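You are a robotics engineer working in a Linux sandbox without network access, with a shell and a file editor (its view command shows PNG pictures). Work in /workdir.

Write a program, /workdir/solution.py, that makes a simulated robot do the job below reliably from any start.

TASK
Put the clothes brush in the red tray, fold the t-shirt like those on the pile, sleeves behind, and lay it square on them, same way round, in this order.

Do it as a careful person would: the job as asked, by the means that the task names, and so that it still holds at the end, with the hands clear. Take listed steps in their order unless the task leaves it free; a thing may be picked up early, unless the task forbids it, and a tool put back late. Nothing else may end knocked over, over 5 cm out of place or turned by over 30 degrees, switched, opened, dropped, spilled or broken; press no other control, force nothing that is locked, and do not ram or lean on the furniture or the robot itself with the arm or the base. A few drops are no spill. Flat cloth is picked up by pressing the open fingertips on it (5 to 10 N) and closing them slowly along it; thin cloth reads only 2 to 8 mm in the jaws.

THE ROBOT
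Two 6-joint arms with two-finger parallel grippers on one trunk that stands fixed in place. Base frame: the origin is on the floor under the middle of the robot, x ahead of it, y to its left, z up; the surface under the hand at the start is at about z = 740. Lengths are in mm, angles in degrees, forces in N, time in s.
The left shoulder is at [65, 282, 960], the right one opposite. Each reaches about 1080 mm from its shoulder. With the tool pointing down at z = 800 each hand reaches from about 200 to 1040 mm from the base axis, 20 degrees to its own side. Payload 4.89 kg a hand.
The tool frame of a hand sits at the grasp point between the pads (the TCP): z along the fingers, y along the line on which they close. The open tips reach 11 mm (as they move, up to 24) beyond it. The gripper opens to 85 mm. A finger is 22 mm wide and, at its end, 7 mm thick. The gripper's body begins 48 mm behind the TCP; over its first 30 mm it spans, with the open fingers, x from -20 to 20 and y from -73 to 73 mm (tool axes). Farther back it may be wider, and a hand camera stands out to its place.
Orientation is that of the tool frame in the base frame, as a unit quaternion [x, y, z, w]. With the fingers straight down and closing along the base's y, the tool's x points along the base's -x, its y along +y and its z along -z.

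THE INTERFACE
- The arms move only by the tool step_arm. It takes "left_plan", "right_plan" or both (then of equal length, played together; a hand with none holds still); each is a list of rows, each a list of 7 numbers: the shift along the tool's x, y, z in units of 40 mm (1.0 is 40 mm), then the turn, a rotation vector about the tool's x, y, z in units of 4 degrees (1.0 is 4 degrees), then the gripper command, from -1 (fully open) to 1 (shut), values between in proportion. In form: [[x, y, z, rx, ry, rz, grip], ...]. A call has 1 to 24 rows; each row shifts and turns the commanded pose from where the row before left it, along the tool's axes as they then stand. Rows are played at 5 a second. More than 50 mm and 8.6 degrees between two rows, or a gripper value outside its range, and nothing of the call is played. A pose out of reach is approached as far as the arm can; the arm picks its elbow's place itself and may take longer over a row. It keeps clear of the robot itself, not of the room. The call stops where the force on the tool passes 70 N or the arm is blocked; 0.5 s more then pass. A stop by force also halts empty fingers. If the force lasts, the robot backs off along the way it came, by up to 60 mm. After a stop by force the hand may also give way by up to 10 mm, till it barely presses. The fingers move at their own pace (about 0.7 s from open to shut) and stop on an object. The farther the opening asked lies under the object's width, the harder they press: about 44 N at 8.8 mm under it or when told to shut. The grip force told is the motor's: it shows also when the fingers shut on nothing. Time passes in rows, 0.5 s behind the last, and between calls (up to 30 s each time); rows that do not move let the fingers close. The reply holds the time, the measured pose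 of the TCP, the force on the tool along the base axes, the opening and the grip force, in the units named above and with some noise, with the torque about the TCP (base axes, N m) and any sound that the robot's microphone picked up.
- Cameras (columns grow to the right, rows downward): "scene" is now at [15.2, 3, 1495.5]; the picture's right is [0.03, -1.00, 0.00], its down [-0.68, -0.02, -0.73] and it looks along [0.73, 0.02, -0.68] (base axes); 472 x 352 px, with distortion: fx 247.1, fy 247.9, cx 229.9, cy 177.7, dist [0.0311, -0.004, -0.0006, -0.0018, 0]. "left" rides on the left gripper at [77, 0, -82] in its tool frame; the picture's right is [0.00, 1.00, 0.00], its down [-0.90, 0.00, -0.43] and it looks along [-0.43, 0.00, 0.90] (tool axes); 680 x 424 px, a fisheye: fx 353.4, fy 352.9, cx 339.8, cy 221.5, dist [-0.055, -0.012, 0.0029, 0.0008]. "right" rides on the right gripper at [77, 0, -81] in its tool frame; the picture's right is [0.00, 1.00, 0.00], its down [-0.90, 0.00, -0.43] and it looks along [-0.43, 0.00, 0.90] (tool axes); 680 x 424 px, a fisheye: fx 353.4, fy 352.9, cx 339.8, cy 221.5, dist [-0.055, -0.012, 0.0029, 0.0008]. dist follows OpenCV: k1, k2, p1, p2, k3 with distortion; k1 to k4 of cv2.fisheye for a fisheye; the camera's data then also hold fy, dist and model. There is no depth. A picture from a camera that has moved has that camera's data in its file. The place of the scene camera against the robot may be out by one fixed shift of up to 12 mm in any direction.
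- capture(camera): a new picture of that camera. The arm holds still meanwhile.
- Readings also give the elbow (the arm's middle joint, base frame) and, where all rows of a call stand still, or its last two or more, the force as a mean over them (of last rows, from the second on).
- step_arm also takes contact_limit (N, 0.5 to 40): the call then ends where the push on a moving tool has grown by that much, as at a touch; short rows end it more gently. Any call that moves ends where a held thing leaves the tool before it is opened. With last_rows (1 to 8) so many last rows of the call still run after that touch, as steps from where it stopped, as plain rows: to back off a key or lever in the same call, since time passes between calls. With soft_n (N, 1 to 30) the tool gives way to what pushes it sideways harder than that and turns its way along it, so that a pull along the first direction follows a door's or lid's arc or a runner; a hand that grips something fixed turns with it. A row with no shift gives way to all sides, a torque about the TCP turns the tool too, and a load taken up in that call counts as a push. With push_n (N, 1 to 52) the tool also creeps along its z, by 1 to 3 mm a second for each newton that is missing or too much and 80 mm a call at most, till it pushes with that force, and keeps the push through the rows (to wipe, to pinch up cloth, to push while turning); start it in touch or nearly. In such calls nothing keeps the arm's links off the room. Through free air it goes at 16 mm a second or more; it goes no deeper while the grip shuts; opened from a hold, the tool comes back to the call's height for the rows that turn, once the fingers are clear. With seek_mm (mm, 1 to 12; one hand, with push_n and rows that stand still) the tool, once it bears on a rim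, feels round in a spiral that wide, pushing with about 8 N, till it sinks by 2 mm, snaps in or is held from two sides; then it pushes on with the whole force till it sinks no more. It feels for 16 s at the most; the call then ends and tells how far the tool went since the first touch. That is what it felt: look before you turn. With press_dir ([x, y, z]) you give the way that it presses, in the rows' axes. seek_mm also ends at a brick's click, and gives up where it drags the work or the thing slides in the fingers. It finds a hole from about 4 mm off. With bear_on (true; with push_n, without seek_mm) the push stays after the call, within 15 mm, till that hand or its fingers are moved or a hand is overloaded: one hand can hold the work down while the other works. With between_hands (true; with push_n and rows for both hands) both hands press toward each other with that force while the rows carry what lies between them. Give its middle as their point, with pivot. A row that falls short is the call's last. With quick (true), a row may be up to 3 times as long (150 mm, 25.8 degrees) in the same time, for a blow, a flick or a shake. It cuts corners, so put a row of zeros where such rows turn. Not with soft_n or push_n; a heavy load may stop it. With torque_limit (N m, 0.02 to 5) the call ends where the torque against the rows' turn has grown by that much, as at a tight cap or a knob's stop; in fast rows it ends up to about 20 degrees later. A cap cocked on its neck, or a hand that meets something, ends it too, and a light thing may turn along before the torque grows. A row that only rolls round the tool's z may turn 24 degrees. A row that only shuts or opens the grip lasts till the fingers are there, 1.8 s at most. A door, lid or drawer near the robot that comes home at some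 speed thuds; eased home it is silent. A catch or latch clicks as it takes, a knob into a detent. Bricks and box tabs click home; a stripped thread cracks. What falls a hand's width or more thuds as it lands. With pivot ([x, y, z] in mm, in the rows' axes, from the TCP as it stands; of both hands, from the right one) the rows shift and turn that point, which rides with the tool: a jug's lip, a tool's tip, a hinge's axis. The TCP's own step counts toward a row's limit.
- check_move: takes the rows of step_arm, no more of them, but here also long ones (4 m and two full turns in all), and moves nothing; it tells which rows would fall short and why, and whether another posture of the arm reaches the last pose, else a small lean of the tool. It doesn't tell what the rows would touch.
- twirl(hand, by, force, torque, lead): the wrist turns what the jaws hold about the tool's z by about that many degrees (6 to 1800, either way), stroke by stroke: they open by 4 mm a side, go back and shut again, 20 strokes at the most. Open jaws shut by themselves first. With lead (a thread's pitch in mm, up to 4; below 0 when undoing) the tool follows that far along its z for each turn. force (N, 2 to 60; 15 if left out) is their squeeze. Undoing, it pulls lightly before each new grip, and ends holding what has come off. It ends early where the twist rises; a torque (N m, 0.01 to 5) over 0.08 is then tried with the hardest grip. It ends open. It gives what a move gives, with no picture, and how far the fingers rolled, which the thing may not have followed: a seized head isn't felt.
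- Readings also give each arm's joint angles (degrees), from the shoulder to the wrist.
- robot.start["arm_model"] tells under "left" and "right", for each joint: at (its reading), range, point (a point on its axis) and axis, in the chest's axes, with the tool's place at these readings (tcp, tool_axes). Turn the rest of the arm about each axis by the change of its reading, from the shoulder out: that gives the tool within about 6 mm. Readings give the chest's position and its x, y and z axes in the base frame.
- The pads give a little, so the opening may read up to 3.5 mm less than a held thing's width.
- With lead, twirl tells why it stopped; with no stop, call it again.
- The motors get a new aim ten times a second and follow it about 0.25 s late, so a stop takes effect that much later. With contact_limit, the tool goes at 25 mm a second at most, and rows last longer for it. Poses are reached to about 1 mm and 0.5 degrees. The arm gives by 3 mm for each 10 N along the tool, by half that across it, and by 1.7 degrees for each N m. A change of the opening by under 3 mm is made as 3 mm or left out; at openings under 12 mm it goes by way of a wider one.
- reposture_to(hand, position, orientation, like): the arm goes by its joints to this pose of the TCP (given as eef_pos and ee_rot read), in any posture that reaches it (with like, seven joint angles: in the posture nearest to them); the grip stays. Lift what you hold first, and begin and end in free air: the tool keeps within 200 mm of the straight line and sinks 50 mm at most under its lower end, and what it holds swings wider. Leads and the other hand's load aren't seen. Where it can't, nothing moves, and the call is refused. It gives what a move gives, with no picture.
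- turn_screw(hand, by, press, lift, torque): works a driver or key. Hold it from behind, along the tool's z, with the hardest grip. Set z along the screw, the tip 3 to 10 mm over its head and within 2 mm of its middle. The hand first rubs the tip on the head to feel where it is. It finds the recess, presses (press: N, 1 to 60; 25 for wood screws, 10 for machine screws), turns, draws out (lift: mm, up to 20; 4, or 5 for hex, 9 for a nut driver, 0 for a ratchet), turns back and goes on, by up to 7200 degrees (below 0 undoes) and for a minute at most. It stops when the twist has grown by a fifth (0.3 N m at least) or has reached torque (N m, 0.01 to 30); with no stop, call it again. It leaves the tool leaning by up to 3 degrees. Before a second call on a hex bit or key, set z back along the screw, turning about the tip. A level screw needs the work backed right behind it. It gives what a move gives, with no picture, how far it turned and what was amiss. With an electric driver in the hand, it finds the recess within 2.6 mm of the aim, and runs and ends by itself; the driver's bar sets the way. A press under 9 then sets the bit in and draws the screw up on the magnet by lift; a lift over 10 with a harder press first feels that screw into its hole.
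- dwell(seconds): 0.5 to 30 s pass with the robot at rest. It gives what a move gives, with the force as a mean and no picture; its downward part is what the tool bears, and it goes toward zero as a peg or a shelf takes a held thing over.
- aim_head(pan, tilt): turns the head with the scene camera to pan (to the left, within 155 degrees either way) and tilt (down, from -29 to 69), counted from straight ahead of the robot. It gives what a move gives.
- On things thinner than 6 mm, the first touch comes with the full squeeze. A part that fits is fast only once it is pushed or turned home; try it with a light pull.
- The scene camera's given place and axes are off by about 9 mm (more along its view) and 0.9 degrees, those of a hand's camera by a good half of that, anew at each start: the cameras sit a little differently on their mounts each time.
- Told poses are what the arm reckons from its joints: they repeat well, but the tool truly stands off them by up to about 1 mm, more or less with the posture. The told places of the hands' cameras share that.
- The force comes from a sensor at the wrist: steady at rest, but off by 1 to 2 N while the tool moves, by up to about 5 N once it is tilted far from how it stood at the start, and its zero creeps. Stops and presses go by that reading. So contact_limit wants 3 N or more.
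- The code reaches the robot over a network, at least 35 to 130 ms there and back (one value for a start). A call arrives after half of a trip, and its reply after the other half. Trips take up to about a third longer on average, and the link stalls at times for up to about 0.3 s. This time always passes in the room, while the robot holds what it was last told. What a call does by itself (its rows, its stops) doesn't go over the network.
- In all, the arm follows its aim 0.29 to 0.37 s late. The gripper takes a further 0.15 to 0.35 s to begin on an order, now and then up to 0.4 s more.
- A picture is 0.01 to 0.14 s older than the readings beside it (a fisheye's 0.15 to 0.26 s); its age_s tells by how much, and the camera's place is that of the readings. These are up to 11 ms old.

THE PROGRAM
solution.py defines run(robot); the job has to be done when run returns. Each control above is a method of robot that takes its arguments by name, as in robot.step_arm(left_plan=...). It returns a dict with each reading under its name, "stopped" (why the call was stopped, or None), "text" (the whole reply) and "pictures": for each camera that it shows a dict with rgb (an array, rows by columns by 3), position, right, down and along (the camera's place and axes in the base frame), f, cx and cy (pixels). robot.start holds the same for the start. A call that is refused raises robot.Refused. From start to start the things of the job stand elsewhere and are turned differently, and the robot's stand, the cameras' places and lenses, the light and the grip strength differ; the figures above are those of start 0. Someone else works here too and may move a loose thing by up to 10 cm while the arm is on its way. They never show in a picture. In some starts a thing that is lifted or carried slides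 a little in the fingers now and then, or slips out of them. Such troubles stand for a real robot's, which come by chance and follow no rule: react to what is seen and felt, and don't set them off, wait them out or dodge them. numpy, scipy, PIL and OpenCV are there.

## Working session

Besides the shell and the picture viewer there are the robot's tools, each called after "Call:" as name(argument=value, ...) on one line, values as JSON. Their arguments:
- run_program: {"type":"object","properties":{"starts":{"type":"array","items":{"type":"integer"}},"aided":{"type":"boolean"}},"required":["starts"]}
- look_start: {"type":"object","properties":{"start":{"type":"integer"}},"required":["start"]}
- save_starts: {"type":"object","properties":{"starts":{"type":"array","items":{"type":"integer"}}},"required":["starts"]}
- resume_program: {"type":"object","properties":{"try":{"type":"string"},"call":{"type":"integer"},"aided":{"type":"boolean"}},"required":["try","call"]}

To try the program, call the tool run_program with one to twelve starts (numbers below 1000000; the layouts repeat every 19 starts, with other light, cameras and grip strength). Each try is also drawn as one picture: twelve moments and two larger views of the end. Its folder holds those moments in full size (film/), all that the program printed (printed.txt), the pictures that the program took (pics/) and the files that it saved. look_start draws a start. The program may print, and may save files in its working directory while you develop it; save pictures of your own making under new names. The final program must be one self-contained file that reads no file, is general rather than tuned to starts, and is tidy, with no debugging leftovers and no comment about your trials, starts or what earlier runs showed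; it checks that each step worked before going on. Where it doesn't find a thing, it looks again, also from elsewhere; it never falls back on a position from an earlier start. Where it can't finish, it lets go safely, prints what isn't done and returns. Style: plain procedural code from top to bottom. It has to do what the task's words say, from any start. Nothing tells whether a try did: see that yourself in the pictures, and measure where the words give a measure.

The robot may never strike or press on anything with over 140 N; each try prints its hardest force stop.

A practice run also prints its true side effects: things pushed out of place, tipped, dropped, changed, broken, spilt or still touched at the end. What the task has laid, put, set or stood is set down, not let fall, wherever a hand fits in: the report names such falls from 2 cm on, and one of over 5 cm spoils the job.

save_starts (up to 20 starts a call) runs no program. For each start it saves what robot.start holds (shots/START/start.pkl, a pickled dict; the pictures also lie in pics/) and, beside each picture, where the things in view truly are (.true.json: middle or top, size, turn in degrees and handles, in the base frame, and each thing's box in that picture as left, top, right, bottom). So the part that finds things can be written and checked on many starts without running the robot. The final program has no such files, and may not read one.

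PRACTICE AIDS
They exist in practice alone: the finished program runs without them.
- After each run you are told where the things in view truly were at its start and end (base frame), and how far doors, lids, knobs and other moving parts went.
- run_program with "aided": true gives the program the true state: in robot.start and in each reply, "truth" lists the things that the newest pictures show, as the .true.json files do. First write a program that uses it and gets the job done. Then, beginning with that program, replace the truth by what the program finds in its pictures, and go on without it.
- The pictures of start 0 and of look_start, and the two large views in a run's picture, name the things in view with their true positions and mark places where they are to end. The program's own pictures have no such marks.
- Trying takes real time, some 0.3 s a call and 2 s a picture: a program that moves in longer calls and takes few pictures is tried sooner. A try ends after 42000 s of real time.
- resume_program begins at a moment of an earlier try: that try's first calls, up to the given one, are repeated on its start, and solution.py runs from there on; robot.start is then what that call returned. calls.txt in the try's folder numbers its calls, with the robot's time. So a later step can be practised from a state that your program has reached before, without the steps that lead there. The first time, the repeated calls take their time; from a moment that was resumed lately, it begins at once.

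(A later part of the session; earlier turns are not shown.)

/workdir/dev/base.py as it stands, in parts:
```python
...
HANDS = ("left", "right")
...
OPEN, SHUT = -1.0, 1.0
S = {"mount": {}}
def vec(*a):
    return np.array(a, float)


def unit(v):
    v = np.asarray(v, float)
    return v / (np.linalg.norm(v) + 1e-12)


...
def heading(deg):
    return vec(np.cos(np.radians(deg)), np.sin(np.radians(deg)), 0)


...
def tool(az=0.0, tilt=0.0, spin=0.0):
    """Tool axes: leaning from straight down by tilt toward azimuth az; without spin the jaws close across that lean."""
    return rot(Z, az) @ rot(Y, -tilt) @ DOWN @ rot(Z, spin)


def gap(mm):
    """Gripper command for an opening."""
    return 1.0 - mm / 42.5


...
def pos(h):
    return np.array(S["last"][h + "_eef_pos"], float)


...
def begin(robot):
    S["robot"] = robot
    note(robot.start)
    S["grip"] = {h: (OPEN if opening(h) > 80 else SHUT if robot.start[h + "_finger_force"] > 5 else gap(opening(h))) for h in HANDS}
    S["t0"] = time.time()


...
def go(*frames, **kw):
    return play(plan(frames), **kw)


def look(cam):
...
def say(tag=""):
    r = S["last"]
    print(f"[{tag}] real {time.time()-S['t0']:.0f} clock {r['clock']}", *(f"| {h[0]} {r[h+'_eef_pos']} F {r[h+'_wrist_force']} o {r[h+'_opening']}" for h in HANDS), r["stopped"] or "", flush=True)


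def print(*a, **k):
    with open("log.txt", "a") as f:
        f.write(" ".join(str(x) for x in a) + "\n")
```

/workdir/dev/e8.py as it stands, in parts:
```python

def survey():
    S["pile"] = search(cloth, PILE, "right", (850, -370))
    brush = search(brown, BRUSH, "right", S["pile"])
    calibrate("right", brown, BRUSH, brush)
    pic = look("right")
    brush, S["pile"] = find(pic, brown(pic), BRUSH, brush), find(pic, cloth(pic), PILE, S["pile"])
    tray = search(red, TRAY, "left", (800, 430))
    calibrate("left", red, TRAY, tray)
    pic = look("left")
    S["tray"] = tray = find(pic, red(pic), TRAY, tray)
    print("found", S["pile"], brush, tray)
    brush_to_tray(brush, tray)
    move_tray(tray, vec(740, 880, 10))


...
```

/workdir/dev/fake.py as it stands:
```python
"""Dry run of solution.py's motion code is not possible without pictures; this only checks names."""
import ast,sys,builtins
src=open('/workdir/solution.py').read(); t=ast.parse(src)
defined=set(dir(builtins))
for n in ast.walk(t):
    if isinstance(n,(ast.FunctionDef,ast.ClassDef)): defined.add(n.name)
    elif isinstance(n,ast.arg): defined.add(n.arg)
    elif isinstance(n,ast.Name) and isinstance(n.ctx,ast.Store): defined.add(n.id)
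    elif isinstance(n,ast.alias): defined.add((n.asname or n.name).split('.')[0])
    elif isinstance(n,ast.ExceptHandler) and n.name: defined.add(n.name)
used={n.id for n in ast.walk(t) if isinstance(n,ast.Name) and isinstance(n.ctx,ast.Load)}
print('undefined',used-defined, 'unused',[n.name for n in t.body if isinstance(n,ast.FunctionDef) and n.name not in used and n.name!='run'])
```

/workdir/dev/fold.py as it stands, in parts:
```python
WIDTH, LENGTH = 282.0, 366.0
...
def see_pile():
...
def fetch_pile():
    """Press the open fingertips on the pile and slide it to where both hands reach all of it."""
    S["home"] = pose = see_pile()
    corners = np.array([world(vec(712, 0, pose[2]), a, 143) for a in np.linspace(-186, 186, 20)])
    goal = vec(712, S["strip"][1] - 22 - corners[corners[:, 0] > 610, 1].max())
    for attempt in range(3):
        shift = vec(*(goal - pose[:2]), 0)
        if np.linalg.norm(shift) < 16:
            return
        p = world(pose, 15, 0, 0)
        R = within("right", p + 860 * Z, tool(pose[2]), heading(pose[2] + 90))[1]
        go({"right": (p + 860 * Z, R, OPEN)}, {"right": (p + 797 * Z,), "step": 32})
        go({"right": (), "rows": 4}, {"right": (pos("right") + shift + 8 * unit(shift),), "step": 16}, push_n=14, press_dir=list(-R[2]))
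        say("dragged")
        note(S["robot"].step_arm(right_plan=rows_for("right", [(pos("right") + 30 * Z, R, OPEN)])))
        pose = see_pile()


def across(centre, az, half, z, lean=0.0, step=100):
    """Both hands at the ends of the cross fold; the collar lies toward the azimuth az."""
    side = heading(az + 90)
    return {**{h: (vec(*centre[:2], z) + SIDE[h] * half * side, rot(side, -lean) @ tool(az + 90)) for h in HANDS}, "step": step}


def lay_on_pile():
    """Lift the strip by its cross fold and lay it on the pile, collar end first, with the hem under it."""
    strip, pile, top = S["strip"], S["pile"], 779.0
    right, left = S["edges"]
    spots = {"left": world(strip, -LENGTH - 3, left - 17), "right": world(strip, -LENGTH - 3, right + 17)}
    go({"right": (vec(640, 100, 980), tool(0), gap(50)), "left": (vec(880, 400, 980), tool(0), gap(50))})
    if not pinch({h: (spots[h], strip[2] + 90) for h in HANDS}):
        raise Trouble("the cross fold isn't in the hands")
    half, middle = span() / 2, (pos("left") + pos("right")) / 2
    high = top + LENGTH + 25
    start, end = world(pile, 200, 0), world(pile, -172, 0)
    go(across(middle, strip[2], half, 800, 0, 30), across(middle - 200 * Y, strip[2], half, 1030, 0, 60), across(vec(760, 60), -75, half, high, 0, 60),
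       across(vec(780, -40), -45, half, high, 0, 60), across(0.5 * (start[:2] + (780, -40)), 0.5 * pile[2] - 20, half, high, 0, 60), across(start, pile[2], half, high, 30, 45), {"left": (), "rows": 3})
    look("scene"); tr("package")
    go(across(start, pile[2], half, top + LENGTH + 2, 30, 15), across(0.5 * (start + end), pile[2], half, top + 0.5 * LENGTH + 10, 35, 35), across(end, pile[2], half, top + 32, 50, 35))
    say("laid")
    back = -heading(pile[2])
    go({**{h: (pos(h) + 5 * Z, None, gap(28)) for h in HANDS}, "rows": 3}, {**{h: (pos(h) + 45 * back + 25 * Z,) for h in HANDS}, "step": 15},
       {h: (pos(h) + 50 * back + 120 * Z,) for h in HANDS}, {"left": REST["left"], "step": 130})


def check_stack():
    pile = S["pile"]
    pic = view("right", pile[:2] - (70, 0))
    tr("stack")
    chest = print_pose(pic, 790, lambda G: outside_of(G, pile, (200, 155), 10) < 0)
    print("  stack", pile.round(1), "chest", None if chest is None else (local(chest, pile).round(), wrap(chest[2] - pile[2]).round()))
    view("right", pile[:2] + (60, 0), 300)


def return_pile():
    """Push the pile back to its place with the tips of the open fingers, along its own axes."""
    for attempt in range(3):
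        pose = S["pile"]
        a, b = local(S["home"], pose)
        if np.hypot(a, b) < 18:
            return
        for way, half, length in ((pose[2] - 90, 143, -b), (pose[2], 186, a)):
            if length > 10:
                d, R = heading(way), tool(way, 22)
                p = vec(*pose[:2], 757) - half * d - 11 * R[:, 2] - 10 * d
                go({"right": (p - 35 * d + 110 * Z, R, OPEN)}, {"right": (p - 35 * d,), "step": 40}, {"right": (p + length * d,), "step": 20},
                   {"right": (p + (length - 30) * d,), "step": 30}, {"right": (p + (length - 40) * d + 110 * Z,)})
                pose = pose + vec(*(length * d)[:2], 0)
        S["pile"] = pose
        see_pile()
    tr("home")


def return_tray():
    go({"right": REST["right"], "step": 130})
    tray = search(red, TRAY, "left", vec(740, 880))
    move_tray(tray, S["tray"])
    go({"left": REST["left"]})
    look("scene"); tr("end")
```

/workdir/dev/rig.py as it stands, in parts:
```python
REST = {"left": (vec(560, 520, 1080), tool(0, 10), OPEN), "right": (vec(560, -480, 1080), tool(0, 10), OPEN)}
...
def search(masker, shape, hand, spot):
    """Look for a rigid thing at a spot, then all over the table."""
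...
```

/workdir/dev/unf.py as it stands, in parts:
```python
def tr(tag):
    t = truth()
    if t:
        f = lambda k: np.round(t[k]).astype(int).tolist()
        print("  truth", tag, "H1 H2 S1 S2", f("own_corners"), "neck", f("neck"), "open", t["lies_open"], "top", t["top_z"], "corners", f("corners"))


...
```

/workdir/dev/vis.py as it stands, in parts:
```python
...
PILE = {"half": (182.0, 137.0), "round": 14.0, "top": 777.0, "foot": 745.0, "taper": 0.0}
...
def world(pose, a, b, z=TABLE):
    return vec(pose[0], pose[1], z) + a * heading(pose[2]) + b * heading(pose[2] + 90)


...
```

```bash
cd /workdir/dev; python3 - <<'E'
s=open('fold.py').read()
old=s[s.index("    go(across(middle, strip[2], half, 800"):s.index("def check_stack")]
new='''    go(across(middle, strip[2], half, 800, 0, 30), across(middle - 200 * Y, strip[2], half, 1030, 0, 60), across(vec(760, 60), -75, half, high, 0, 60))
    put_on_pile(half)


def put_on_pile(half):
    pile, top = S["pile"], 779.0
    high = top + LENGTH + 25
    start, end = world(pile, 200, 0), world(pile, -172, 0)
    go(across(vec(780, -40), -45, half, high, 0, 70), across(0.5 * (start[:2] + (780, -40)), 0.5 * pile[2] - 20, half, high, 0, 70), across(start, pile[2], half, high, 30, 45), {"left": (), "rows": 3})
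    look("scene"); tr("package")
    go(across(start, pile[2], half, top + LENGTH + 2, 30, 15), across(0.5 * (start + end), pile[2], half, top + 0.5 * LENGTH + 10, 35, 35), across(end, pile[2], half, top + 32, 42, 35))
    say("laid")
    back = -heading(pile[2])
    go({**{h: (pos(h) + 5 * Z, None, gap(28)) for h in HANDS}, "rows": 3}, {**{h: (pos(h) + 35 * back + 28 * Z,) for h in HANDS}, "step": 15},
       {h: (pos(h) + 30 * back + 120 * Z,) for h in HANDS}, {"left": REST["left"], "step": 130})


'''
s=s.replace(old,new)
s=s.replace('''    high = top + LENGTH + 25
    start, end = world(pile, 200, 0), world(pile, -172, 0)
    go(across(middle''','''    high = top + LENGTH + 25
    go(across(middle''')
open('fold.py','w').write(s)
E
cat > e10.py <<'E'


def run(robot):
    import traceback
    np.set_printoptions(suppress=True, linewidth=200)
    begin(robot)
    try:
        S["pile"] = search(cloth, PILE, "right", (850, -370))
        S["strip"] = vec(772, -115, -90)
        go({"left": REST["left"]})
        fetch_pile()
        go({"right": (vec(640, 100, 1080), tool(0), SHUT), "left": (vec(880, 400, 1080), tool(0), SHUT)})
        go(across(vec(760, 60), -75, 122, 1170, 0, 60))
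        put_on_pile(122)
        say("off")
        check_stack()
        return_pile()
    except Trouble as e:
        say("TROUBLE " + str(e))
        print(S["last"]["text"][:900])
    except Exception:
        print(traceback.format_exc())
E
./mk.sh base.py cam.py vis.py rig.py unf.py fold.py e10.py; python3 fake.py
```

```text
undefined set() unused ['calibrate', 'brush_to_tray', 'first_hold', 'take_diagonal', 'take_sleeves', 'take_hem', 'take_shoulder', 'fold_sides', 'measure_strip', 'lay_on_pile', 'return_tray']
```

Call:
run_program(starts=[0,3,5,7,9,16], aided=true)

```text
start 0: the program ran to its end; ended at 47 s after 27 calls; force stops 0; side effects: tee pile was pushed out of place; picture: runs/012_start0/film.png
truly, at the start (base frame, mm): clothes brush middle [912.0, -353.0, 795.0], turned -80.0 degrees; tee caddy top [804.0, 438.0, 744.0], turned -97.0 degrees; teal t-shirt middle [847.0, -29.0, 784.0], its own corners (two of the hem, then the upper outer ends) [[855.0, -122.0, 743.0], [829.0, -18.0, 742.0], [972.0, -109.0, 752.0], [788.0, -97.0, 741.0]], the middle of its top edge [879.0, 81.0, 744.0], 12% lying open; red tray middle [804.0, 438.0, 757.0], turned -97.0 degrees; folded teal t-shirt middle [922.0, -371.0, 769.0], turned -94.0 degrees; folded teal t-shirt middle [916.0, -365.0, 750.0], turned -96.0 degrees
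truly, at the end (base frame, mm): clothes brush middle [563.0, -210.0, 799.0], turned -85.0 degrees; tee caddy top [804.0, 438.0, 744.0], turned -97.0 degrees; teal t-shirt middle [847.0, -29.0, 784.0], its own corners (two of the hem, then the upper outer ends) [[855.0, -122.0, 743.0], [829.0, -18.0, 742.0], [972.0, -109.0, 752.0], [788.0, -97.0, 741.0]], the middle of its top edge [879.0, 81.0, 744.0], 12% lying open; folded teal t-shirt middle [674.0, -264.0, 750.0], turned -96.0 degrees; folded teal t-shirt middle [678.0, -270.0, 769.0], turned -93.0 degrees; face cloth middle [638.0, -803.0, 743.0], its own corners [[740.0, -681.0, 744.0], [523.0, -698.0, 743.0], [539.0, -917.0, 743.0], [756.0, -900.0, 743.0]], 100% lying open

start 3: the program ran to its end; ended at 62 s after 33 calls; force stops 1, the hardest at 70 N; side effects: tee pile was pushed out of place; tee pile is still touched; picture: runs/012_start3/film.png
truly, at the start (base frame, mm): clothes brush middle [892.0, -370.0, 795.0], turned -89.0 degrees; tee caddy top [839.0, 438.0, 744.0], turned -101.0 degrees; teal t-shirt middle [893.0, -12.0, 784.0], its own corners (two of the hem, then the upper outer ends) [[885.0, 82.0, 743.0], [911.0, -23.0, 742.0], [767.0, 68.0, 752.0], [952.0, 57.0, 741.0]], the middle of its top edge [861.0, -121.0, 744.0], 12% lying open; folded teal t-shirt middle [899.0, -389.0, 769.0], turned -102.0 degrees; folded teal t-shirt middle [894.0, -382.0, 750.0], turned -105.0 degrees
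truly, at the end (base frame, mm): clothes brush middle [703.0, -300.0, 798.0], turned -97.0 degrees; tee caddy top [839.0, 438.0, 744.0], turned -101.0 degrees; teal t-shirt middle [893.0, -12.0, 784.0], its own corners (two of the hem, then the upper outer ends) [[885.0, 82.0, 743.0], [911.0, -23.0, 742.0], [767.0, 68.0, 752.0], [952.0, 57.0, 741.0]], the middle of its top edge [861.0, -121.0, 744.0], 12% lying open; folded teal t-shirt middle [780.0, -339.0, 749.0], turned -104.0 degrees; folded teal t-shirt middle [800.0, -353.0, 769.0], turned -101.0 degrees; dust collector leaflet middle [919.0, -260.0, 513.0], turned -90.0 degrees; red tray middle [839.0, 438.0, 757.0], turned -101.0 degrees

start 5: the program ran to its end; ended at 64 s after 33 calls; force stops 1, the hardest at 70 N; side effects: tee pile was pushed out of place; tee pile is still touched; picture: runs/012_start5/film.png
truly, at the start (base frame, mm): clothes brush middle [922.0, -325.0, 795.0], turned -57.0 degrees; tee caddy top [836.0, 445.0, 744.0], turned -97.0 degrees; teal t-shirt middle [847.0, -29.0, 784.0], its own corners (two of the hem, then the upper outer ends) [[855.0, -122.0, 743.0], [829.0, -18.0, 742.0], [972.0, -109.0, 752.0], [788.0, -97.0, 741.0]], the middle of its top edge [879.0, 81.0, 744.0], 12% lying open
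truly, at the end (base frame, mm): clothes brush middle [918.0, -317.0, 794.0], turned -59.0 degrees; tee caddy top [836.0, 445.0, 744.0], turned -97.0 degrees; teal t-shirt middle [847.0, -29.0, 784.0], its own corners (two of the hem, then the upper outer ends) [[855.0, -122.0, 743.0], [829.0, -18.0, 742.0], [972.0, -109.0, 752.0], [788.0, -97.0, 741.0]], the middle of its top edge [879.0, 81.0, 744.0], 12% lying open; folded teal t-shirt middle [827.0, -346.0, 748.0], turned -74.0 degrees; folded teal t-shirt middle [862.0, -350.0, 768.0], turned -73.0 degrees; face cloth middle [638.0, -803.0, 743.0], its own corners [[740.0, -681.0, 744.0], [523.0, -698.0, 743.0], [539.0, -917.0, 743.0], [756.0, -900.0, 743.0]], 100% lying open; dust collector leaflet middle [919.0, -260.0, 513.0], turned -90.0 degrees; red tray middle [836.0, 445.0, 757.0], turned -97.0 degrees

start 7: the program ran to its end; ended at 64 s after 33 calls; force stops 1, the hardest at 70 N; side effects: tee pile was pushed out of place; tee pile is still touched; picture: runs/012_start7/film.png
truly, at the start (base frame, mm): clothes brush middle [889.0, -403.0, 795.0], turned -70.0 degrees; tee caddy top [831.0, 446.0, 744.0], turned -75.0 degrees; teal t-shirt middle [847.0, -29.0, 784.0], its own corners (two of the hem, then the upper outer ends) [[855.0, -122.0, 743.0], [829.0, -18.0, 742.0], [972.0, -109.0, 752.0], [788.0, -97.0, 741.0]], the middle of its top edge [879.0, 81.0, 744.0], 12% lying open; folded teal t-shirt middle [902.0, -419.0, 769.0], turned -83.0 degrees; folded teal t-shirt middle [895.0, -414.0, 750.0], turned -86.0 degrees; red tray middle [831.0, 446.0, 757.0], turned -75.0 degrees
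truly, at the end (base frame, mm): clothes brush middle [833.0, -390.0, 794.0], turned -71.0 degrees; tee caddy top [831.0, 446.0, 744.0], turned -75.0 degrees; teal t-shirt middle [847.0, -29.0, 784.0], its own corners (two of the hem, then the upper outer ends) [[855.0, -122.0, 743.0], [829.0, -18.0, 742.0], [972.0, -109.0, 752.0], [788.0, -97.0, 741.0]], the middle of its top edge [879.0, 81.0, 744.0], 12% lying open; folded teal t-shirt middle [814.0, -384.0, 748.0], turned -87.0 degrees; folded teal t-shirt middle [846.0, -409.0, 769.0], turned -85.0 degrees; face cloth middle [638.0, -803.0, 743.0], its own corners [[740.0, -681.0, 744.0], [523.0, -698.0, 743.0], [539.0, -917.0, 743.0], [756.0, -900.0, 743.0]], 100% lying open; red tray middle [831.0, 446.0, 757.0], turned -75.0 degrees; dust collector leaflet middle [919.0, -260.0, 513.0], turned -90.0 degrees

start 9: the program ran to its end; ended at 59 s after 28 calls; force stops 1, the hardest at 70 N; side effects: tee pile is still touched; picture: runs/012_start9/film.png
truly, at the start (base frame, mm): clothes brush middle [847.0, -338.0, 795.0], turned -83.0 degrees; tee caddy top [781.0, 449.0, 744.0], turned -94.0 degrees; teal t-shirt middle [893.0, -12.0, 784.0], its own corners (two of the hem, then the upper outer ends) [[885.0, 82.0, 743.0], [911.0, -23.0, 742.0], [767.0, 68.0, 752.0], [952.0, 57.0, 741.0]], the middle of its top edge [861.0, -121.0, 744.0], 12% lying open; folded teal t-shirt middle [856.0, -357.0, 769.0], turned -97.0 degrees
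truly, at the end (base frame, mm): clothes brush middle [782.0, -310.0, 798.0], turned -86.0 degrees; tee caddy top [781.0, 449.0, 744.0], turned -94.0 degrees; teal t-shirt middle [893.0, -12.0, 784.0], its own corners (two of the hem, then the upper outer ends) [[885.0, 82.0, 743.0], [911.0, -23.0, 742.0], [767.0, 68.0, 752.0], [952.0, 57.0, 741.0]], the middle of its top edge [861.0, -121.0, 744.0], 12% lying open; folded teal t-shirt middle [810.0, -321.0, 747.0], turned -95.0 degrees; folded teal t-shirt middle [837.0, -339.0, 768.0], turned -93.0 degrees; red tray middle [781.0, 449.0, 757.0], turned -94.0 degrees; dust collector leaflet middle [919.0, -260.0, 513.0], turned -90.0 degrees

start 16: the program ran to its end; ended at 7 s after 6 calls; force stops 1, the hardest at 70 N; side effects: tee brush is still touched; picture: runs/012_start16/film.png
truly, at the start (base frame, mm): clothes brush middle [931.0, -347.0, 795.0], turned -63.0 degrees; tee caddy top [815.0, 425.0, 744.0], turned -76.0 degrees; teal t-shirt middle [847.0, -29.0, 784.0], its own corners (two of the hem, then the upper outer ends) [[855.0, -122.0, 743.0], [829.0, -18.0, 742.0], [972.0, -109.0, 752.0], [788.0, -97.0, 741.0]], the middle of its top edge [879.0, 81.0, 744.0], 12% lying open; red tray middle [815.0, 425.0, 757.0], turned -76.0 degrees; folded teal t-shirt middle [946.0, -362.0, 769.0], turned -77.0 degrees; folded teal t-shirt middle [939.0, -358.0, 750.0], turned -80.0 degrees
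truly, at the end (base frame, mm): clothes brush middle [933.0, -347.0, 793.0], turned -64.0 degrees; tee caddy top [815.0, 425.0, 744.0], turned -76.0 degrees; teal t-shirt middle [847.0, -29.0, 784.0], its own corners (two of the hem, then the upper outer ends) [[855.0, -122.0, 743.0], [829.0, -18.0, 742.0], [972.0, -109.0, 752.0], [788.0, -97.0, 741.0]], the middle of its top edge [879.0, 81.0, 744.0], 12% lying open; folded teal t-shirt middle [946.0, -362.0, 768.0], turned -77.0 degrees; folded teal t-shirt middle [939.0, -358.0, 749.0], turned -80.0 degrees; dust collector leaflet middle [919.0, -260.0, 513.0], turned -90.0 degrees; red tray middle [815.0, 425.0, 757.0], turned -76.0 degrees
```

```bash
cd /workdir/runs; for s in 0 3 5 7 9 16; do echo == $s; grep -v "^   rows.*miss [0-9] $\|truth\|dots" 012_start$s/log.txt | cut -c1-230; done
```

```text
== 0
  pile [ 914.10756899 -382.22561954   -3.91128477] [([922.0, -371.0, 769.0], -4.0), ([916.0, -365.0, 750.0], -6.0)]
   rows 6 quick True took 2.2 miss 13 
   rows 19 quick False took 4.5 miss 26 
[dragged] real 16 clock 10.9 | l [559.1, 520.5, 1080.4] F [1.1, 0.4, 0.1] o 85.2 | r [723.5, -284.0, 783.5] F [2.7, -1.0, 5.6] o 85.5 
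  pile [ 897.03721285 -373.49710973   -3.90502032] [([901.0, -362.0, 769.0], -4.0), ([896.0, -356.0, 750.0], -6.0)]
   rows 18 quick False took 4.3 miss 16 
[dragged] real 28 clock 20.0 | l [559.4, 520.4, 1080.2] F [0.8, 0.2, -0.1] o 85.2 | r [723.8, -284.8, 781.5] F [8.4, -3.0, 13.6] o 86.0 
  pile [ 742.9756828  -291.55487356   -2.83995657] [([713.0, -275.0, 769.0], -3.0), ([709.0, -269.0, 750.0], -6.0)]
   rows 7 quick False took 2.2 miss 16 
[dragged] real 38 clock 26.9 | l [559.2, 519.8, 1080.2] F [1.1, -0.3, 0.3] o 85.2 | r [723.1, -287.8, 782.1] F [7.2, -1.2, 10.6] o 85.5 
  pile [ 675.89254709 -281.74150416   -3.35500565] [([678.0, -270.0, 769.0], -3.0), ([674.0, -264.0, 750.0], -6.0)]
[laid] real 61 clock 45.0 | l [510.5, -150.5, 811.3] F [2.9, 0.7, -0.1] o 0.0 | r [497.2, -393.5, 811.3] F [-0.2, -0.4, 1.4] o 0.0 
   rows 13 quick True took 1.7 miss 717 
[TROUBLE a hand fell short] real 63 clock 46.7 | l [487.7, -148.9, 830.8] F [3.2, 0.6, -0.1] o 28.0 | r [477.2, -392.3, 829.3] F [-0.4, -0.3, 1.2] o 28.0 
clock: 46.7
left_eef_pos: [487.7, -148.9, 830.8]
left_ee_rot: [-0.641, 0.68, -0.26, 0.243]
left_wrist_force: [3.2, 0.6, -0.1]
left_ft_torque: [-0.04, 0.34, -0.06]
left_opening: 28.0
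left_finger_force: 0.0
left_joint angles: [52.0, 42.1, 0.0, 101.3, 174.0, 119.8, 130.3]
left_elbow: [230.1, 190.8, 1274.9]
right_eef_pos: [477.2, -392.3, 829.3]
right_ee_rot: [-0.641, 0.68, -0.26, 0.244]
right_wrist_force: [-0.4, -0.3, 1.2]
right_ft_torque: [-0.01, 0.06, 0.08]
right_opening: 28.0
right_finger_force: 0.0
right_joint angles: [-22.8, 28.5, 0.0, 159.9, 228.5, 77.3, -104.7]
right_elbow: [249.9, -491.9, 1332.9]
right hand out of reach, approached as far as the arm can: row 5 (row 5: the arm would meet the robot's body; short by 3.0 mm and 0.0 degrees)
left joints allow a turn about the tool's z of: [300.0, -40.0]
right joints allow a turn about the tool's z of: [280.0, -70.0]
chest position: [-0.1,
== 3
  pile [ 895.30574715 -395.59907212  -13.11607532] [([899.0, -389.0, 769.0], -12.0), ([894.0, -382.0, 750.0], -15.0)]
   rows 6 quick True took 2.2 miss 13 
   rows 18 quick False took 4.3 miss 25 
[dragged] real 16 clock 11.2 | l [559.3, 519.8, 1079.7] F [-1.2, 0.5, -0.2] o 85.1 | r [720.3, -305.2, 784.2] F [2.9, -2.2, 5.9] o 85.6 
  pile [ 882.21475849 -389.58549627  -13.1163984 ] [([884.0, -383.0, 769.0], -12.0), ([881.0, -376.0, 750.0], -15.0)]
   rows 17 quick False took 4.1 miss 16 
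[dragged] real 28 clock 20.1 | l [559.3, 519.6, 1079.8] F [-1.1, 0.1, 0.0] o 85.1 | r [724.4, -308.1, 781.7] F [8.0, -3.2, 14.2] o 85.6 
  pile [ 670.63707765 -296.25261955  -11.88001795] [([713.0, -299.0, 769.0], -12.0), ([710.0, -293.0, 750.0], -15.0)]
   rows 8 quick False took 2.3 miss 16 
[dragged] real 37 clock 27.2 | l [559.1, 519.6, 1079.9] F [-0.7, -0.3, -0.4] o 85.1 | r [731.9, -307.8, 782.2] F [-6.8, 1.7, 10.6] o 85.6 
  pile [ 756.22880824 -315.67274955  -13.21991779] [([758.0, -308.0, 769.0], -12.0)]
[laid] real 61 clock 47.4 | l [617.2, -157.4, 810.5] F [-2.7, 0.2, -0.2] o 0.0 | r [561.7, -394.0, 811.4] F [-1.8, -0.8, 0.7] o 0.0 
[off] real 64 clock 50.7 | l [557.4, 518.5, 1082.7] F [-1.2, 0.5, 0.0] o 85.1 | r [533.2, -387.7, 930.7] F [-1.2, -1.3, 0.2] o 27.9 
  stack [ 756.2 -315.7  -13.2] chest (array([-29.,   1.]), np.float64(-1.0))
   rows 22 quick True took 3.6 miss 123 stopped in row 16 (right hand): the force on the tool passed its limit at 70 N (the readings are from after the stop); the commanded pose is now the measured one
[TROUBLE stopped in row 16 (right hand): the force on the tool passed its limit at 70 N (the readings are from after the stop); the commanded pose is now the measured one] real 121 clock 62.4 | l [558.1, 519.2, 1082.2] F [-0.7, 0.
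clock: 62.4
left_eef_pos: [558.1, 519.2, 1082.2]
left_ee_rot: [-0.002, 0.996, 0.0, 0.091]
left_wrist_force: [-0.7, 0.1, -0.4]
left_ft_torque: [-0.02, -0.1, -0.03]
left_opening: 85.1
left_finger_force: 0.1
left_joint angles: [-29.0, -5.0, 0.0, 106.7, 110.8, 85.0, -28.4]
left_elbow: [30.9, 395.9, 1382.9]
right_eef_pos: [602.4, -327.1, 769.8]
right_ee_rot: [0.111, 0.976, -0.025, 0.187]
right_wrist_force: [-1.1, -0.2, 0.8]
right_ft_torque: [0.02, -0.11, -0.03]
right_opening: 84.7
right_finger_force: 0.5
right_joint angles: [-2.5, 30.9, 0.0, 128.4, 180.7, 94.2, 9.7]
right_elbow: [277.8, -422.2, 1325.1]
right joints allow a turn about the tool's z of: [160.0, -180.0]
chest position: [0.1, -0.0, 959.9]
chest axes: [[1.0, 0.0, 0.0], [0.0, 1.0, 0.0], [0.0, 0.0, 1.0]]
head pan, tilt: [8.8, 40.5]
stops so far: 1, the hardest at 70 N
stopped in row 16 (right hand): the force on the tool passed its l
== 5
  pile [ 931.76997668 -336.87668361   17.30650146] [([938.0, -338.0, 769.0], 19.0), ([930.0, -334.0, 750.0], 16.0)]
   rows 19 quick False took 4.6 miss 16 
[dragged] real 15 clock 11.9 | l [559.9, 520.2, 1080.0] F [-0.2, -0.4, -0.4] o 85.1 | r [723.3, -323.8, 781.7] F [9.6, -0.1, 13.8] o 86.0 
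  pile [ 686.3996925  -338.80696846   15.90182424] [([723.0, -332.0, 769.0], 17.0), ([716.0, -329.0, 750.0], 14.0)]
   rows 7 quick False took 2.2 miss 14 
[dragged] real 25 clock 19.6 | l [559.6, 520.3, 1080.1] F [0.1, -0.3, -0.1] o 85.1 | r [733.2, -321.7, 782.3] F [-7.1, -2.6, 11.5] o 85.6 
  pile [ 748.7258    -319.8304827   15.5552506] [([754.0, -320.0, 769.0], 17.0)]
   rows 7 quick False took 2.2 miss 15 
[dragged] real 33 clock 27.1 | l [560.0, 520.2, 1079.9] F [0.2, -0.3, 0.0] o 85.1 | r [721.7, -324.3, 782.8] F [7.7, 1.7, 10.7] o 85.6 
  pile [ 707.62370716 -328.25448035   15.60083885] [([713.0, -330.0, 769.0], 17.0), ([706.0, -327.0, 750.0], 14.0)]
[laid] real 57 clock 46.8 | l [509.9, -257.3, 810.5] F [0.5, 0.5, -0.4] o 0.0 | r [575.0, -492.3, 811.2] F [0.3, 0.4, -1.4] o 0.0 
[off] real 60 clock 50.7 | l [556.9, 519.2, 1083.7] F [0.0, -0.3, -0.3] o 85.1 | r [545.8, -499.9, 931.0] F [0.0, 0.2, -1.2] o 28.1 
  stack [ 707.6 -328.3   15.6] chest (array([-31.,   1.]), np.float64(1.0))
   rows 24 quick True took 4.7 miss 40 stopped in row 21 (right hand): the force on the tool passed its limit at 70 N (the readings are from after the stop); the commanded pose is now the measured one
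[TROUBLE stopped in row 21 (right hand): the force on the tool passed its limit at 70 N (the readings are from after the stop); the commanded pose is now the measured one] real 75 clock 64.0 | l [557.1, 519.3, 1083.7] F [-0.2, -0.
clock: 64.0
left_eef_pos: [557.1, 519.3, 1083.7]
left_ee_rot: [-0.004, 0.996, 0.004, 0.087]
left_wrist_force: [-0.2, -0.2, 0.1]
left_ft_torque: [0.02, -0.02, -0.01]
left_opening: 85.1
left_finger_force: 0.1
left_joint angles: [-28.8, -5.0, 0.0, 106.4, 110.3, 85.6, -28.1]
left_elbow: [30.9, 396.1, 1383.1]
right_eef_pos: [671.0, -408.3, 770.5]
right_ee_rot: [-0.132, 0.974, 0.025, 0.185]
right_wrist_force: [-3.8, -0.4, 2.5]
right_ft_torque: [-0.01, 0.01, 0.02]
right_opening: 86.0
right_finger_force: 1.1
right_joint angles: [-16.1, 33.8, 0.0, 119.3, 171.6, 78.9, -29.7]
right_elbow: [289.0, -478.9, 1312.8]
right joints allow a turn about the tool's z of: [200.0, -140.0]
chest position: [-0.2, 0.0, 960.0]
chest axes: [[1.0, 0.0001, 0.0002], [-0.0001, 1.0, 0.0], [-0.0002, 0.0, 1.0]]
head pan, tilt: [8.8, 35.6]
stops so far: 1, the hardest at 70 N
stopped in row 21 (right hand): the force on the
== 7
  pile [ 900.13273144 -417.16420758    5.69049446] [([902.0, -419.0, 769.0], 7.0), ([895.0, -414.0, 750.0], 4.0)]
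   rows 19 quick False took 4.6 miss 15 
[dragged] real 16 clock 11.1 | l [559.4, 520.4, 1080.1] F [0.3, 0.6, 0.2] o 85.0 | r [721.6, -293.9, 782.4] F [8.0, -5.1, 13.8] o 86.2 
  pile [ 692.53785343 -306.06144422    5.99141049] [([721.0, -306.0, 769.0], 5.0), ([714.0, -301.0, 750.0], 2.0)]
   rows 6 quick False took 2.2 miss 14 
[dragged] real 24 clock 18.1 | l [559.2, 520.4, 1080.3] F [-0.1, 0.3, -0.6] o 85.0 | r [733.3, -295.2, 783.9] F [-6.4, -2.7, 9.7] o 85.4 
  pile [ 743.84030595 -294.21862247    4.01469089] [([746.0, -297.0, 769.0], 4.0), ([740.0, -292.0, 750.0], 2.0)]
   rows 7 quick False took 2.2 miss 14 
[dragged] real 33 clock 25.1 | l [559.5, 520.5, 1080.0] F [1.1, 0.0, 0.1] o 85.0 | r [721.6, -296.3, 783.4] F [7.7, 1.9, 11.1] o 85.4 
  pile [ 708.76885474 -298.03088062    3.97214883] [([710.0, -301.0, 769.0], 4.0), ([703.0, -296.0, 750.0], 2.0)]
[laid] real 56 clock 45.1 | l [528.6, -188.7, 811.6] F [1.4, 0.4, -0.7] o 0.0 | r [545.4, -432.3, 811.3] F [1.2, 0.0, 1.1] o 0.0 
[off] real 59 clock 49.5 | l [558.0, 518.5, 1082.5] F [0.0, 0.8, -0.2] o 85.0 | r [515.6, -435.8, 930.7] F [1.3, 0.7, 0.8] o 28.1 
  stack [ 708.8 -298.     4. ] chest (array([-33.,   1.]), np.float64(1.0))
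   rows 24 quick True took 4.4 miss 107 stopped in row 20 (right hand): the force on the tool passed its limit at 70 N (the readings are from after the stop); the commanded pose is now the measured one
[TROUBLE stopped in row 20 (right hand): the force on the tool passed its limit at 70 N (the readings are from after the stop); the commanded pose is now the measured one] real 96 clock 63.8 | l [557.9, 519.0, 1082.3] F [-0.1, 0.1
clock: 63.8
left_eef_pos: [557.9, 519.0, 1082.3]
left_ee_rot: [-0.001, 0.996, 0.001, 0.088]
left_wrist_force: [-0.1, 0.1, -0.1]
left_ft_torque: [0.0, -0.01, 0.0]
left_opening: 85.0
left_finger_force: 0.0
left_joint angles: [-28.9, -4.9, 0.0, 106.4, 110.4, 85.3, -28.4]
left_elbow: [32.0, 396.1, 1383.0]
right_eef_pos: [647.5, -435.4, 771.0]
right_ee_rot: [-0.032, 0.982, 0.007, 0.188]
right_wrist_force: [-2.4, -0.1, 3.3]
right_ft_torque: [0.01, 0.13, 0.04]
right_opening: 85.4
right_finger_force: 0.5
right_joint angles: [-18.1, 32.3, 0.0, 123.7, 176.3, 82.0, -20.3]
right_elbow: [278.1, -484.1, 1319.1]
right joints allow a turn about the tool's z of: [190.0, -150.0]
chest position: [-0.1, -0.0, 960.1]
chest axes: [[1.0, 0.0001, 0.0002], [-0.0001, 1.0, 0.0], [-0.0002, 0.0, 1.0]]
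head pan, tilt: [6.0, 35.7]
stops so far: 1, the hardest at 70 N
stopped in row 20 (right hand): the force on the to
== 9
  pile [ 850.6286647  -362.04640456   -7.42800949] [([856.0, -357.0, 769.0], -7.0), ([850.0, -350.0, 750.0], -9.0)]
   rows 6 quick True took 2.1 miss 13 
   rows 15 quick False took 3.7 miss 25 
[dragged] real 14 clock 10.4 | l [559.7, 519.9, 1080.0] F [0.6, -0.2, 0.4] o 85.2 | r [721.7, -290.6, 784.2] F [4.3, -2.0, 5.6] o 85.6 
  pile [ 829.62348007 -352.75995263   -7.72839605] [([832.0, -347.0, 769.0], -7.0), ([828.0, -341.0, 750.0], -10.0)]
   rows 13 quick False took 3.3 miss 15 
[dragged] real 26 clock 19.3 | l [559.6, 520.0, 1080.1] F [0.2, 0.0, 0.2] o 85.2 | r [725.2, -292.9, 782.2] F [8.8, -3.0, 13.1] o 86.0 
  pile [ 717.72111074 -293.80572685   -6.36847864] [([712.0, -287.0, 769.0], -7.0), ([707.0, -281.0, 750.0], -10.0)]
[laid] real 53 clock 43.0 | l [559.9, -153.7, 812.4] F [0.6, -0.5, 1.4] o 0.0 | r [534.8, -398.7, 810.3] F [-0.6, 1.0, 1.0] o 0.0 
[off] real 55 clock 46.4 | l [558.0, 519.5, 1079.6] F [0.5, -0.4, 0.2] o 84.8 | r [504.5, -395.2, 929.7] F [-0.6, 0.9, 0.7] o 28.0 
  stack [ 717.7 -293.8   -6.4] chest (array([-41.,   3.]), np.float64(2.0))
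   rows 21 quick True took 4.3 miss 110 stopped in row 19 (right hand): the force on the tool passed its limit at 70 N (the readings are from after the stop); the commanded pose is now the measured one
[TROUBLE stopped in row 19 (right hand): the force on the tool passed its limit at 70 N (the readings are from after the stop); the commanded pose is now the measured one] real 70 clock 58.5 | l [558.5, 520.2, 1078.8] F [0.2, 0.0,
clock: 58.5
left_eef_pos: [558.5, 520.2, 1078.8]
left_ee_rot: [-0.002, 0.996, -0.002, 0.087]
left_wrist_force: [0.2, 0.0, 0.2]
left_ft_torque: [0.02, 0.02, 0.02]
left_opening: 84.8
left_finger_force: 0.1
left_joint angles: [-29.1, -4.6, 0.0, 106.6, 110.7, 85.0, -28.6]
left_elbow: [34.1, 397.0, 1383.9]
right_eef_pos: [634.9, -338.7, 769.5]
right_ee_rot: [0.052, 0.98, -0.012, 0.19]
right_wrist_force: [-3.1, 0.6, 3.3]
right_ft_torque: [-0.13, 0.02, -0.04]
right_opening: 85.6
right_finger_force: 0.8
right_joint angles: [-5.0, 32.7, 0.0, 124.4, 179.0, 90.6, 1.0]
right_elbow: [288.9, -432.9, 1318.1]
right joints allow a turn about the tool's z of: [170.0, -170.0]
chest position: [-0.1, -0.1, 960.1]
chest axes: [[1.0, 0.0001, 0.0001], [-0.0001, 1.0, 0.0], [-0.0001, 0.0, 1.0]]
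head pan, tilt: [2.4, 43.8]
stops so far: 1, the hardest at 70 N
stopped in row 19 (right hand): the force on the tool p
== 16
  pile [ 941.27674998 -368.58687358   12.06726061] [([946.0, -362.0, 769.0], 13.0), ([939.0, -358.0, 750.0], 10.0)]
   rows 6 quick True took 2.3 miss 22 stopped in row 6 (right hand): the force on the tool passed its limit at 70 N (the readings are from after the stop); the commanded pose is now the measured one
[TROUBLE stopped in row 6 (right hand): the force on the tool passed its limit at 70 N (the readings are from after the stop); the commanded pose is now the measured one] real 10 clock 7.1 | l [559.5, 519.8, 1080.2] F [-0.8, -0.7,
clock: 7.1
left_eef_pos: [559.5, 519.8, 1080.2]
left_ee_rot: [0.002, 0.996, 0.002, 0.086]
left_wrist_force: [-0.8, -0.7, -0.1]
left_ft_torque: [0.07, -0.1, 0.01]
left_opening: 85.1
left_finger_force: 0.0
left_joint angles: [-28.8, -4.5, 0.0, 106.4, 110.7, 85.4, -28.7]
left_elbow: [33.9, 397.8, 1383.8]
right_eef_pos: [956.5, -364.5, 818.9]
right_ee_rot: [-0.106, 0.994, 0.004, -0.003]
right_wrist_force: [0.3, -0.3, 1.3]
right_ft_torque: [0.06, 0.01, -0.01]
right_opening: 85.1
right_finger_force: 0.2
right_joint angles: [-5.1, 70.3, 0.0, 25.7, 95.6, 89.7, -17.3]
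right_elbow: [459.1, -449.1, 1103.0]
right joints allow a turn about the tool's z of: [190.0, -150.0]
chest position: [-0.2, -0.1, 960.0]
chest axes: [[1.0, 0.0, 0.0002], [0.0, 1.0, 0.0001], [-0.0002, -0.0001, 1.0]]
head pan, tilt: [6.6, 43.2]
stops so far: 1, the hardest at 70 N
stopped in row 6 (right hand): the force on the tool 
```

View /workdir/runs/012_start7/film.png

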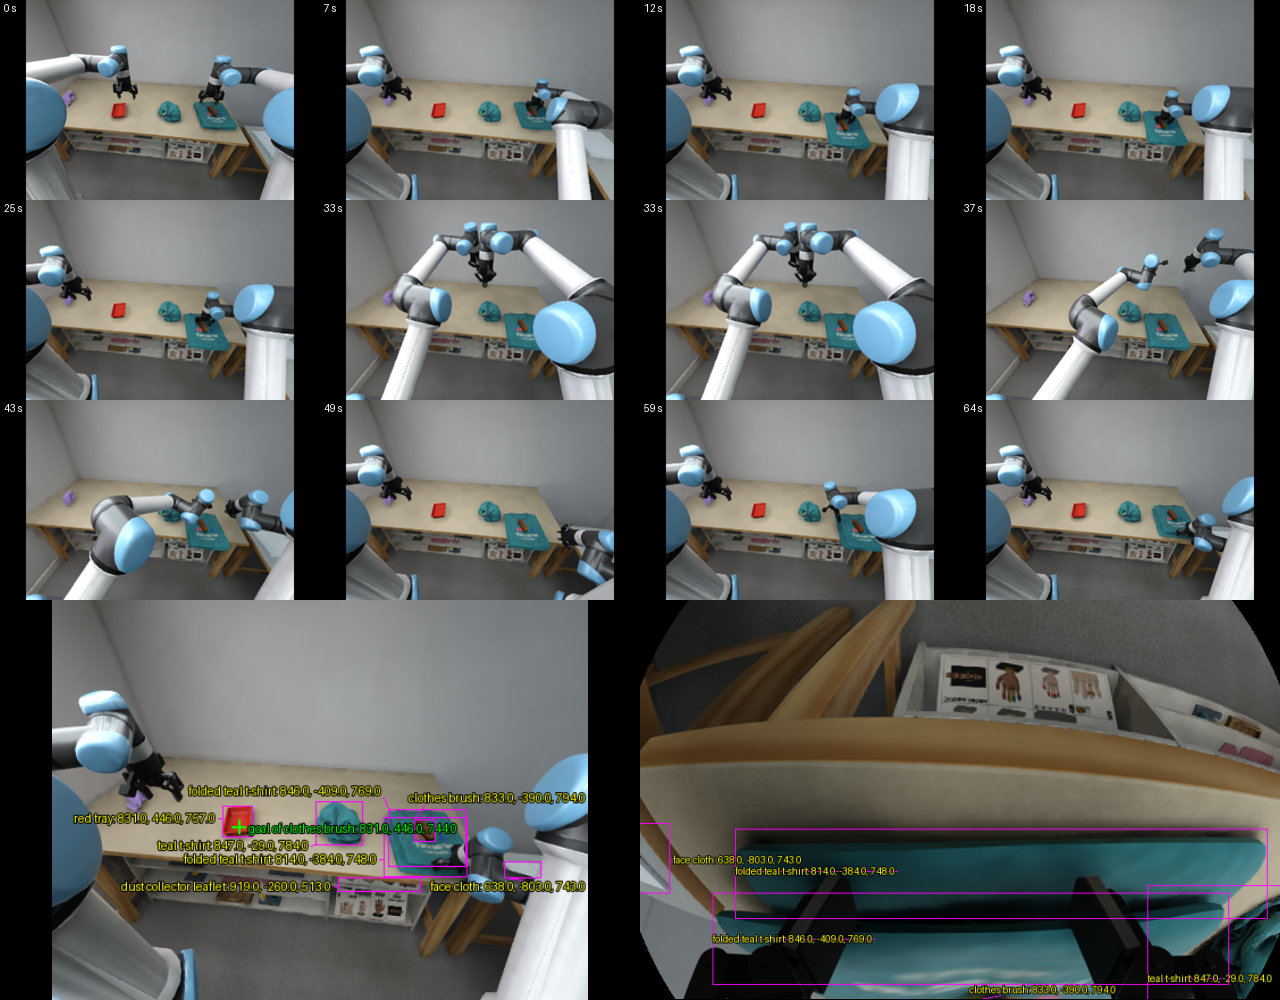

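```bash
cd /workdir/dev; python3 - <<'E'
s=open('fold.py').read()
s=s.replace('''        go({"right": (p + 860 * Z, R, OPEN)}, {"right": (p + 797 * Z,), "step": 32})
        go({"right": (), "rows": 4}, {"right": (pos("right") + shift + 8 * unit(shift),), "step": 16}, push_n=14, press_dir=list(-R[2]))''','''        go({"right": (p + 860 * Z, R, OPEN)}, {"right": (p + 800 * Z,), "step": 30}, {"right": (p + 785 * Z,), "step": 8})
        go({"right": (), "rows": 2}, {"right": (pos("right") + shift + 3 * unit(shift),), "step": 18}, push_n=14, press_dir=list(-R[2]))''')
s=s.replace('''R, OPEN)])))
        pose = see_pile()''','''R, OPEN)])))
        S["pile"] = vec(*goal, pose[2])
        pose = see_pile()''')
s=s.replace("vec(712,","vec(725,")
s=s.replace('''d, R = heading(way), tool(way, 22)
                p = vec(*pose[:2], 757) - half * d''','''d, R = heading(way), tool(way, 10)
                p = vec(*pose[:2], 747.5) - half * d''')
s=s.replace("top + 32, 42, 35))","top + 32, 35, 35))").replace("35 * back + 28 * Z","25 * back + 30 * Z").replace("30 * back + 120 * Z","15 * back + 120 * Z")
open('fold.py','w').write(s)
s=open('e10.py').read()
e=open('e8.py').read()
s=e[:e.index("def run(")]+s.lstrip()
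s=s.replace('''        S["pile"] = search(cloth, PILE, "right", (850, -370))
        S["strip"]''','''        survey()
        S["strip"]''').replace("        return_pile()\n","        return_pile()\n        print('home',S['home'],'tray',S['tray'])\n        return_tray()\n")
open('e10.py','w').write(s)
E
./mk.sh base.py cam.py vis.py rig.py unf.py fold.py e10.py; python3 fake.py
```

```text
undefined set() unused ['first_hold', 'take_diagonal', 'take_sleeves', 'take_hem', 'take_shoulder', 'fold_sides', 'measure_strip', 'lay_on_pile']
```

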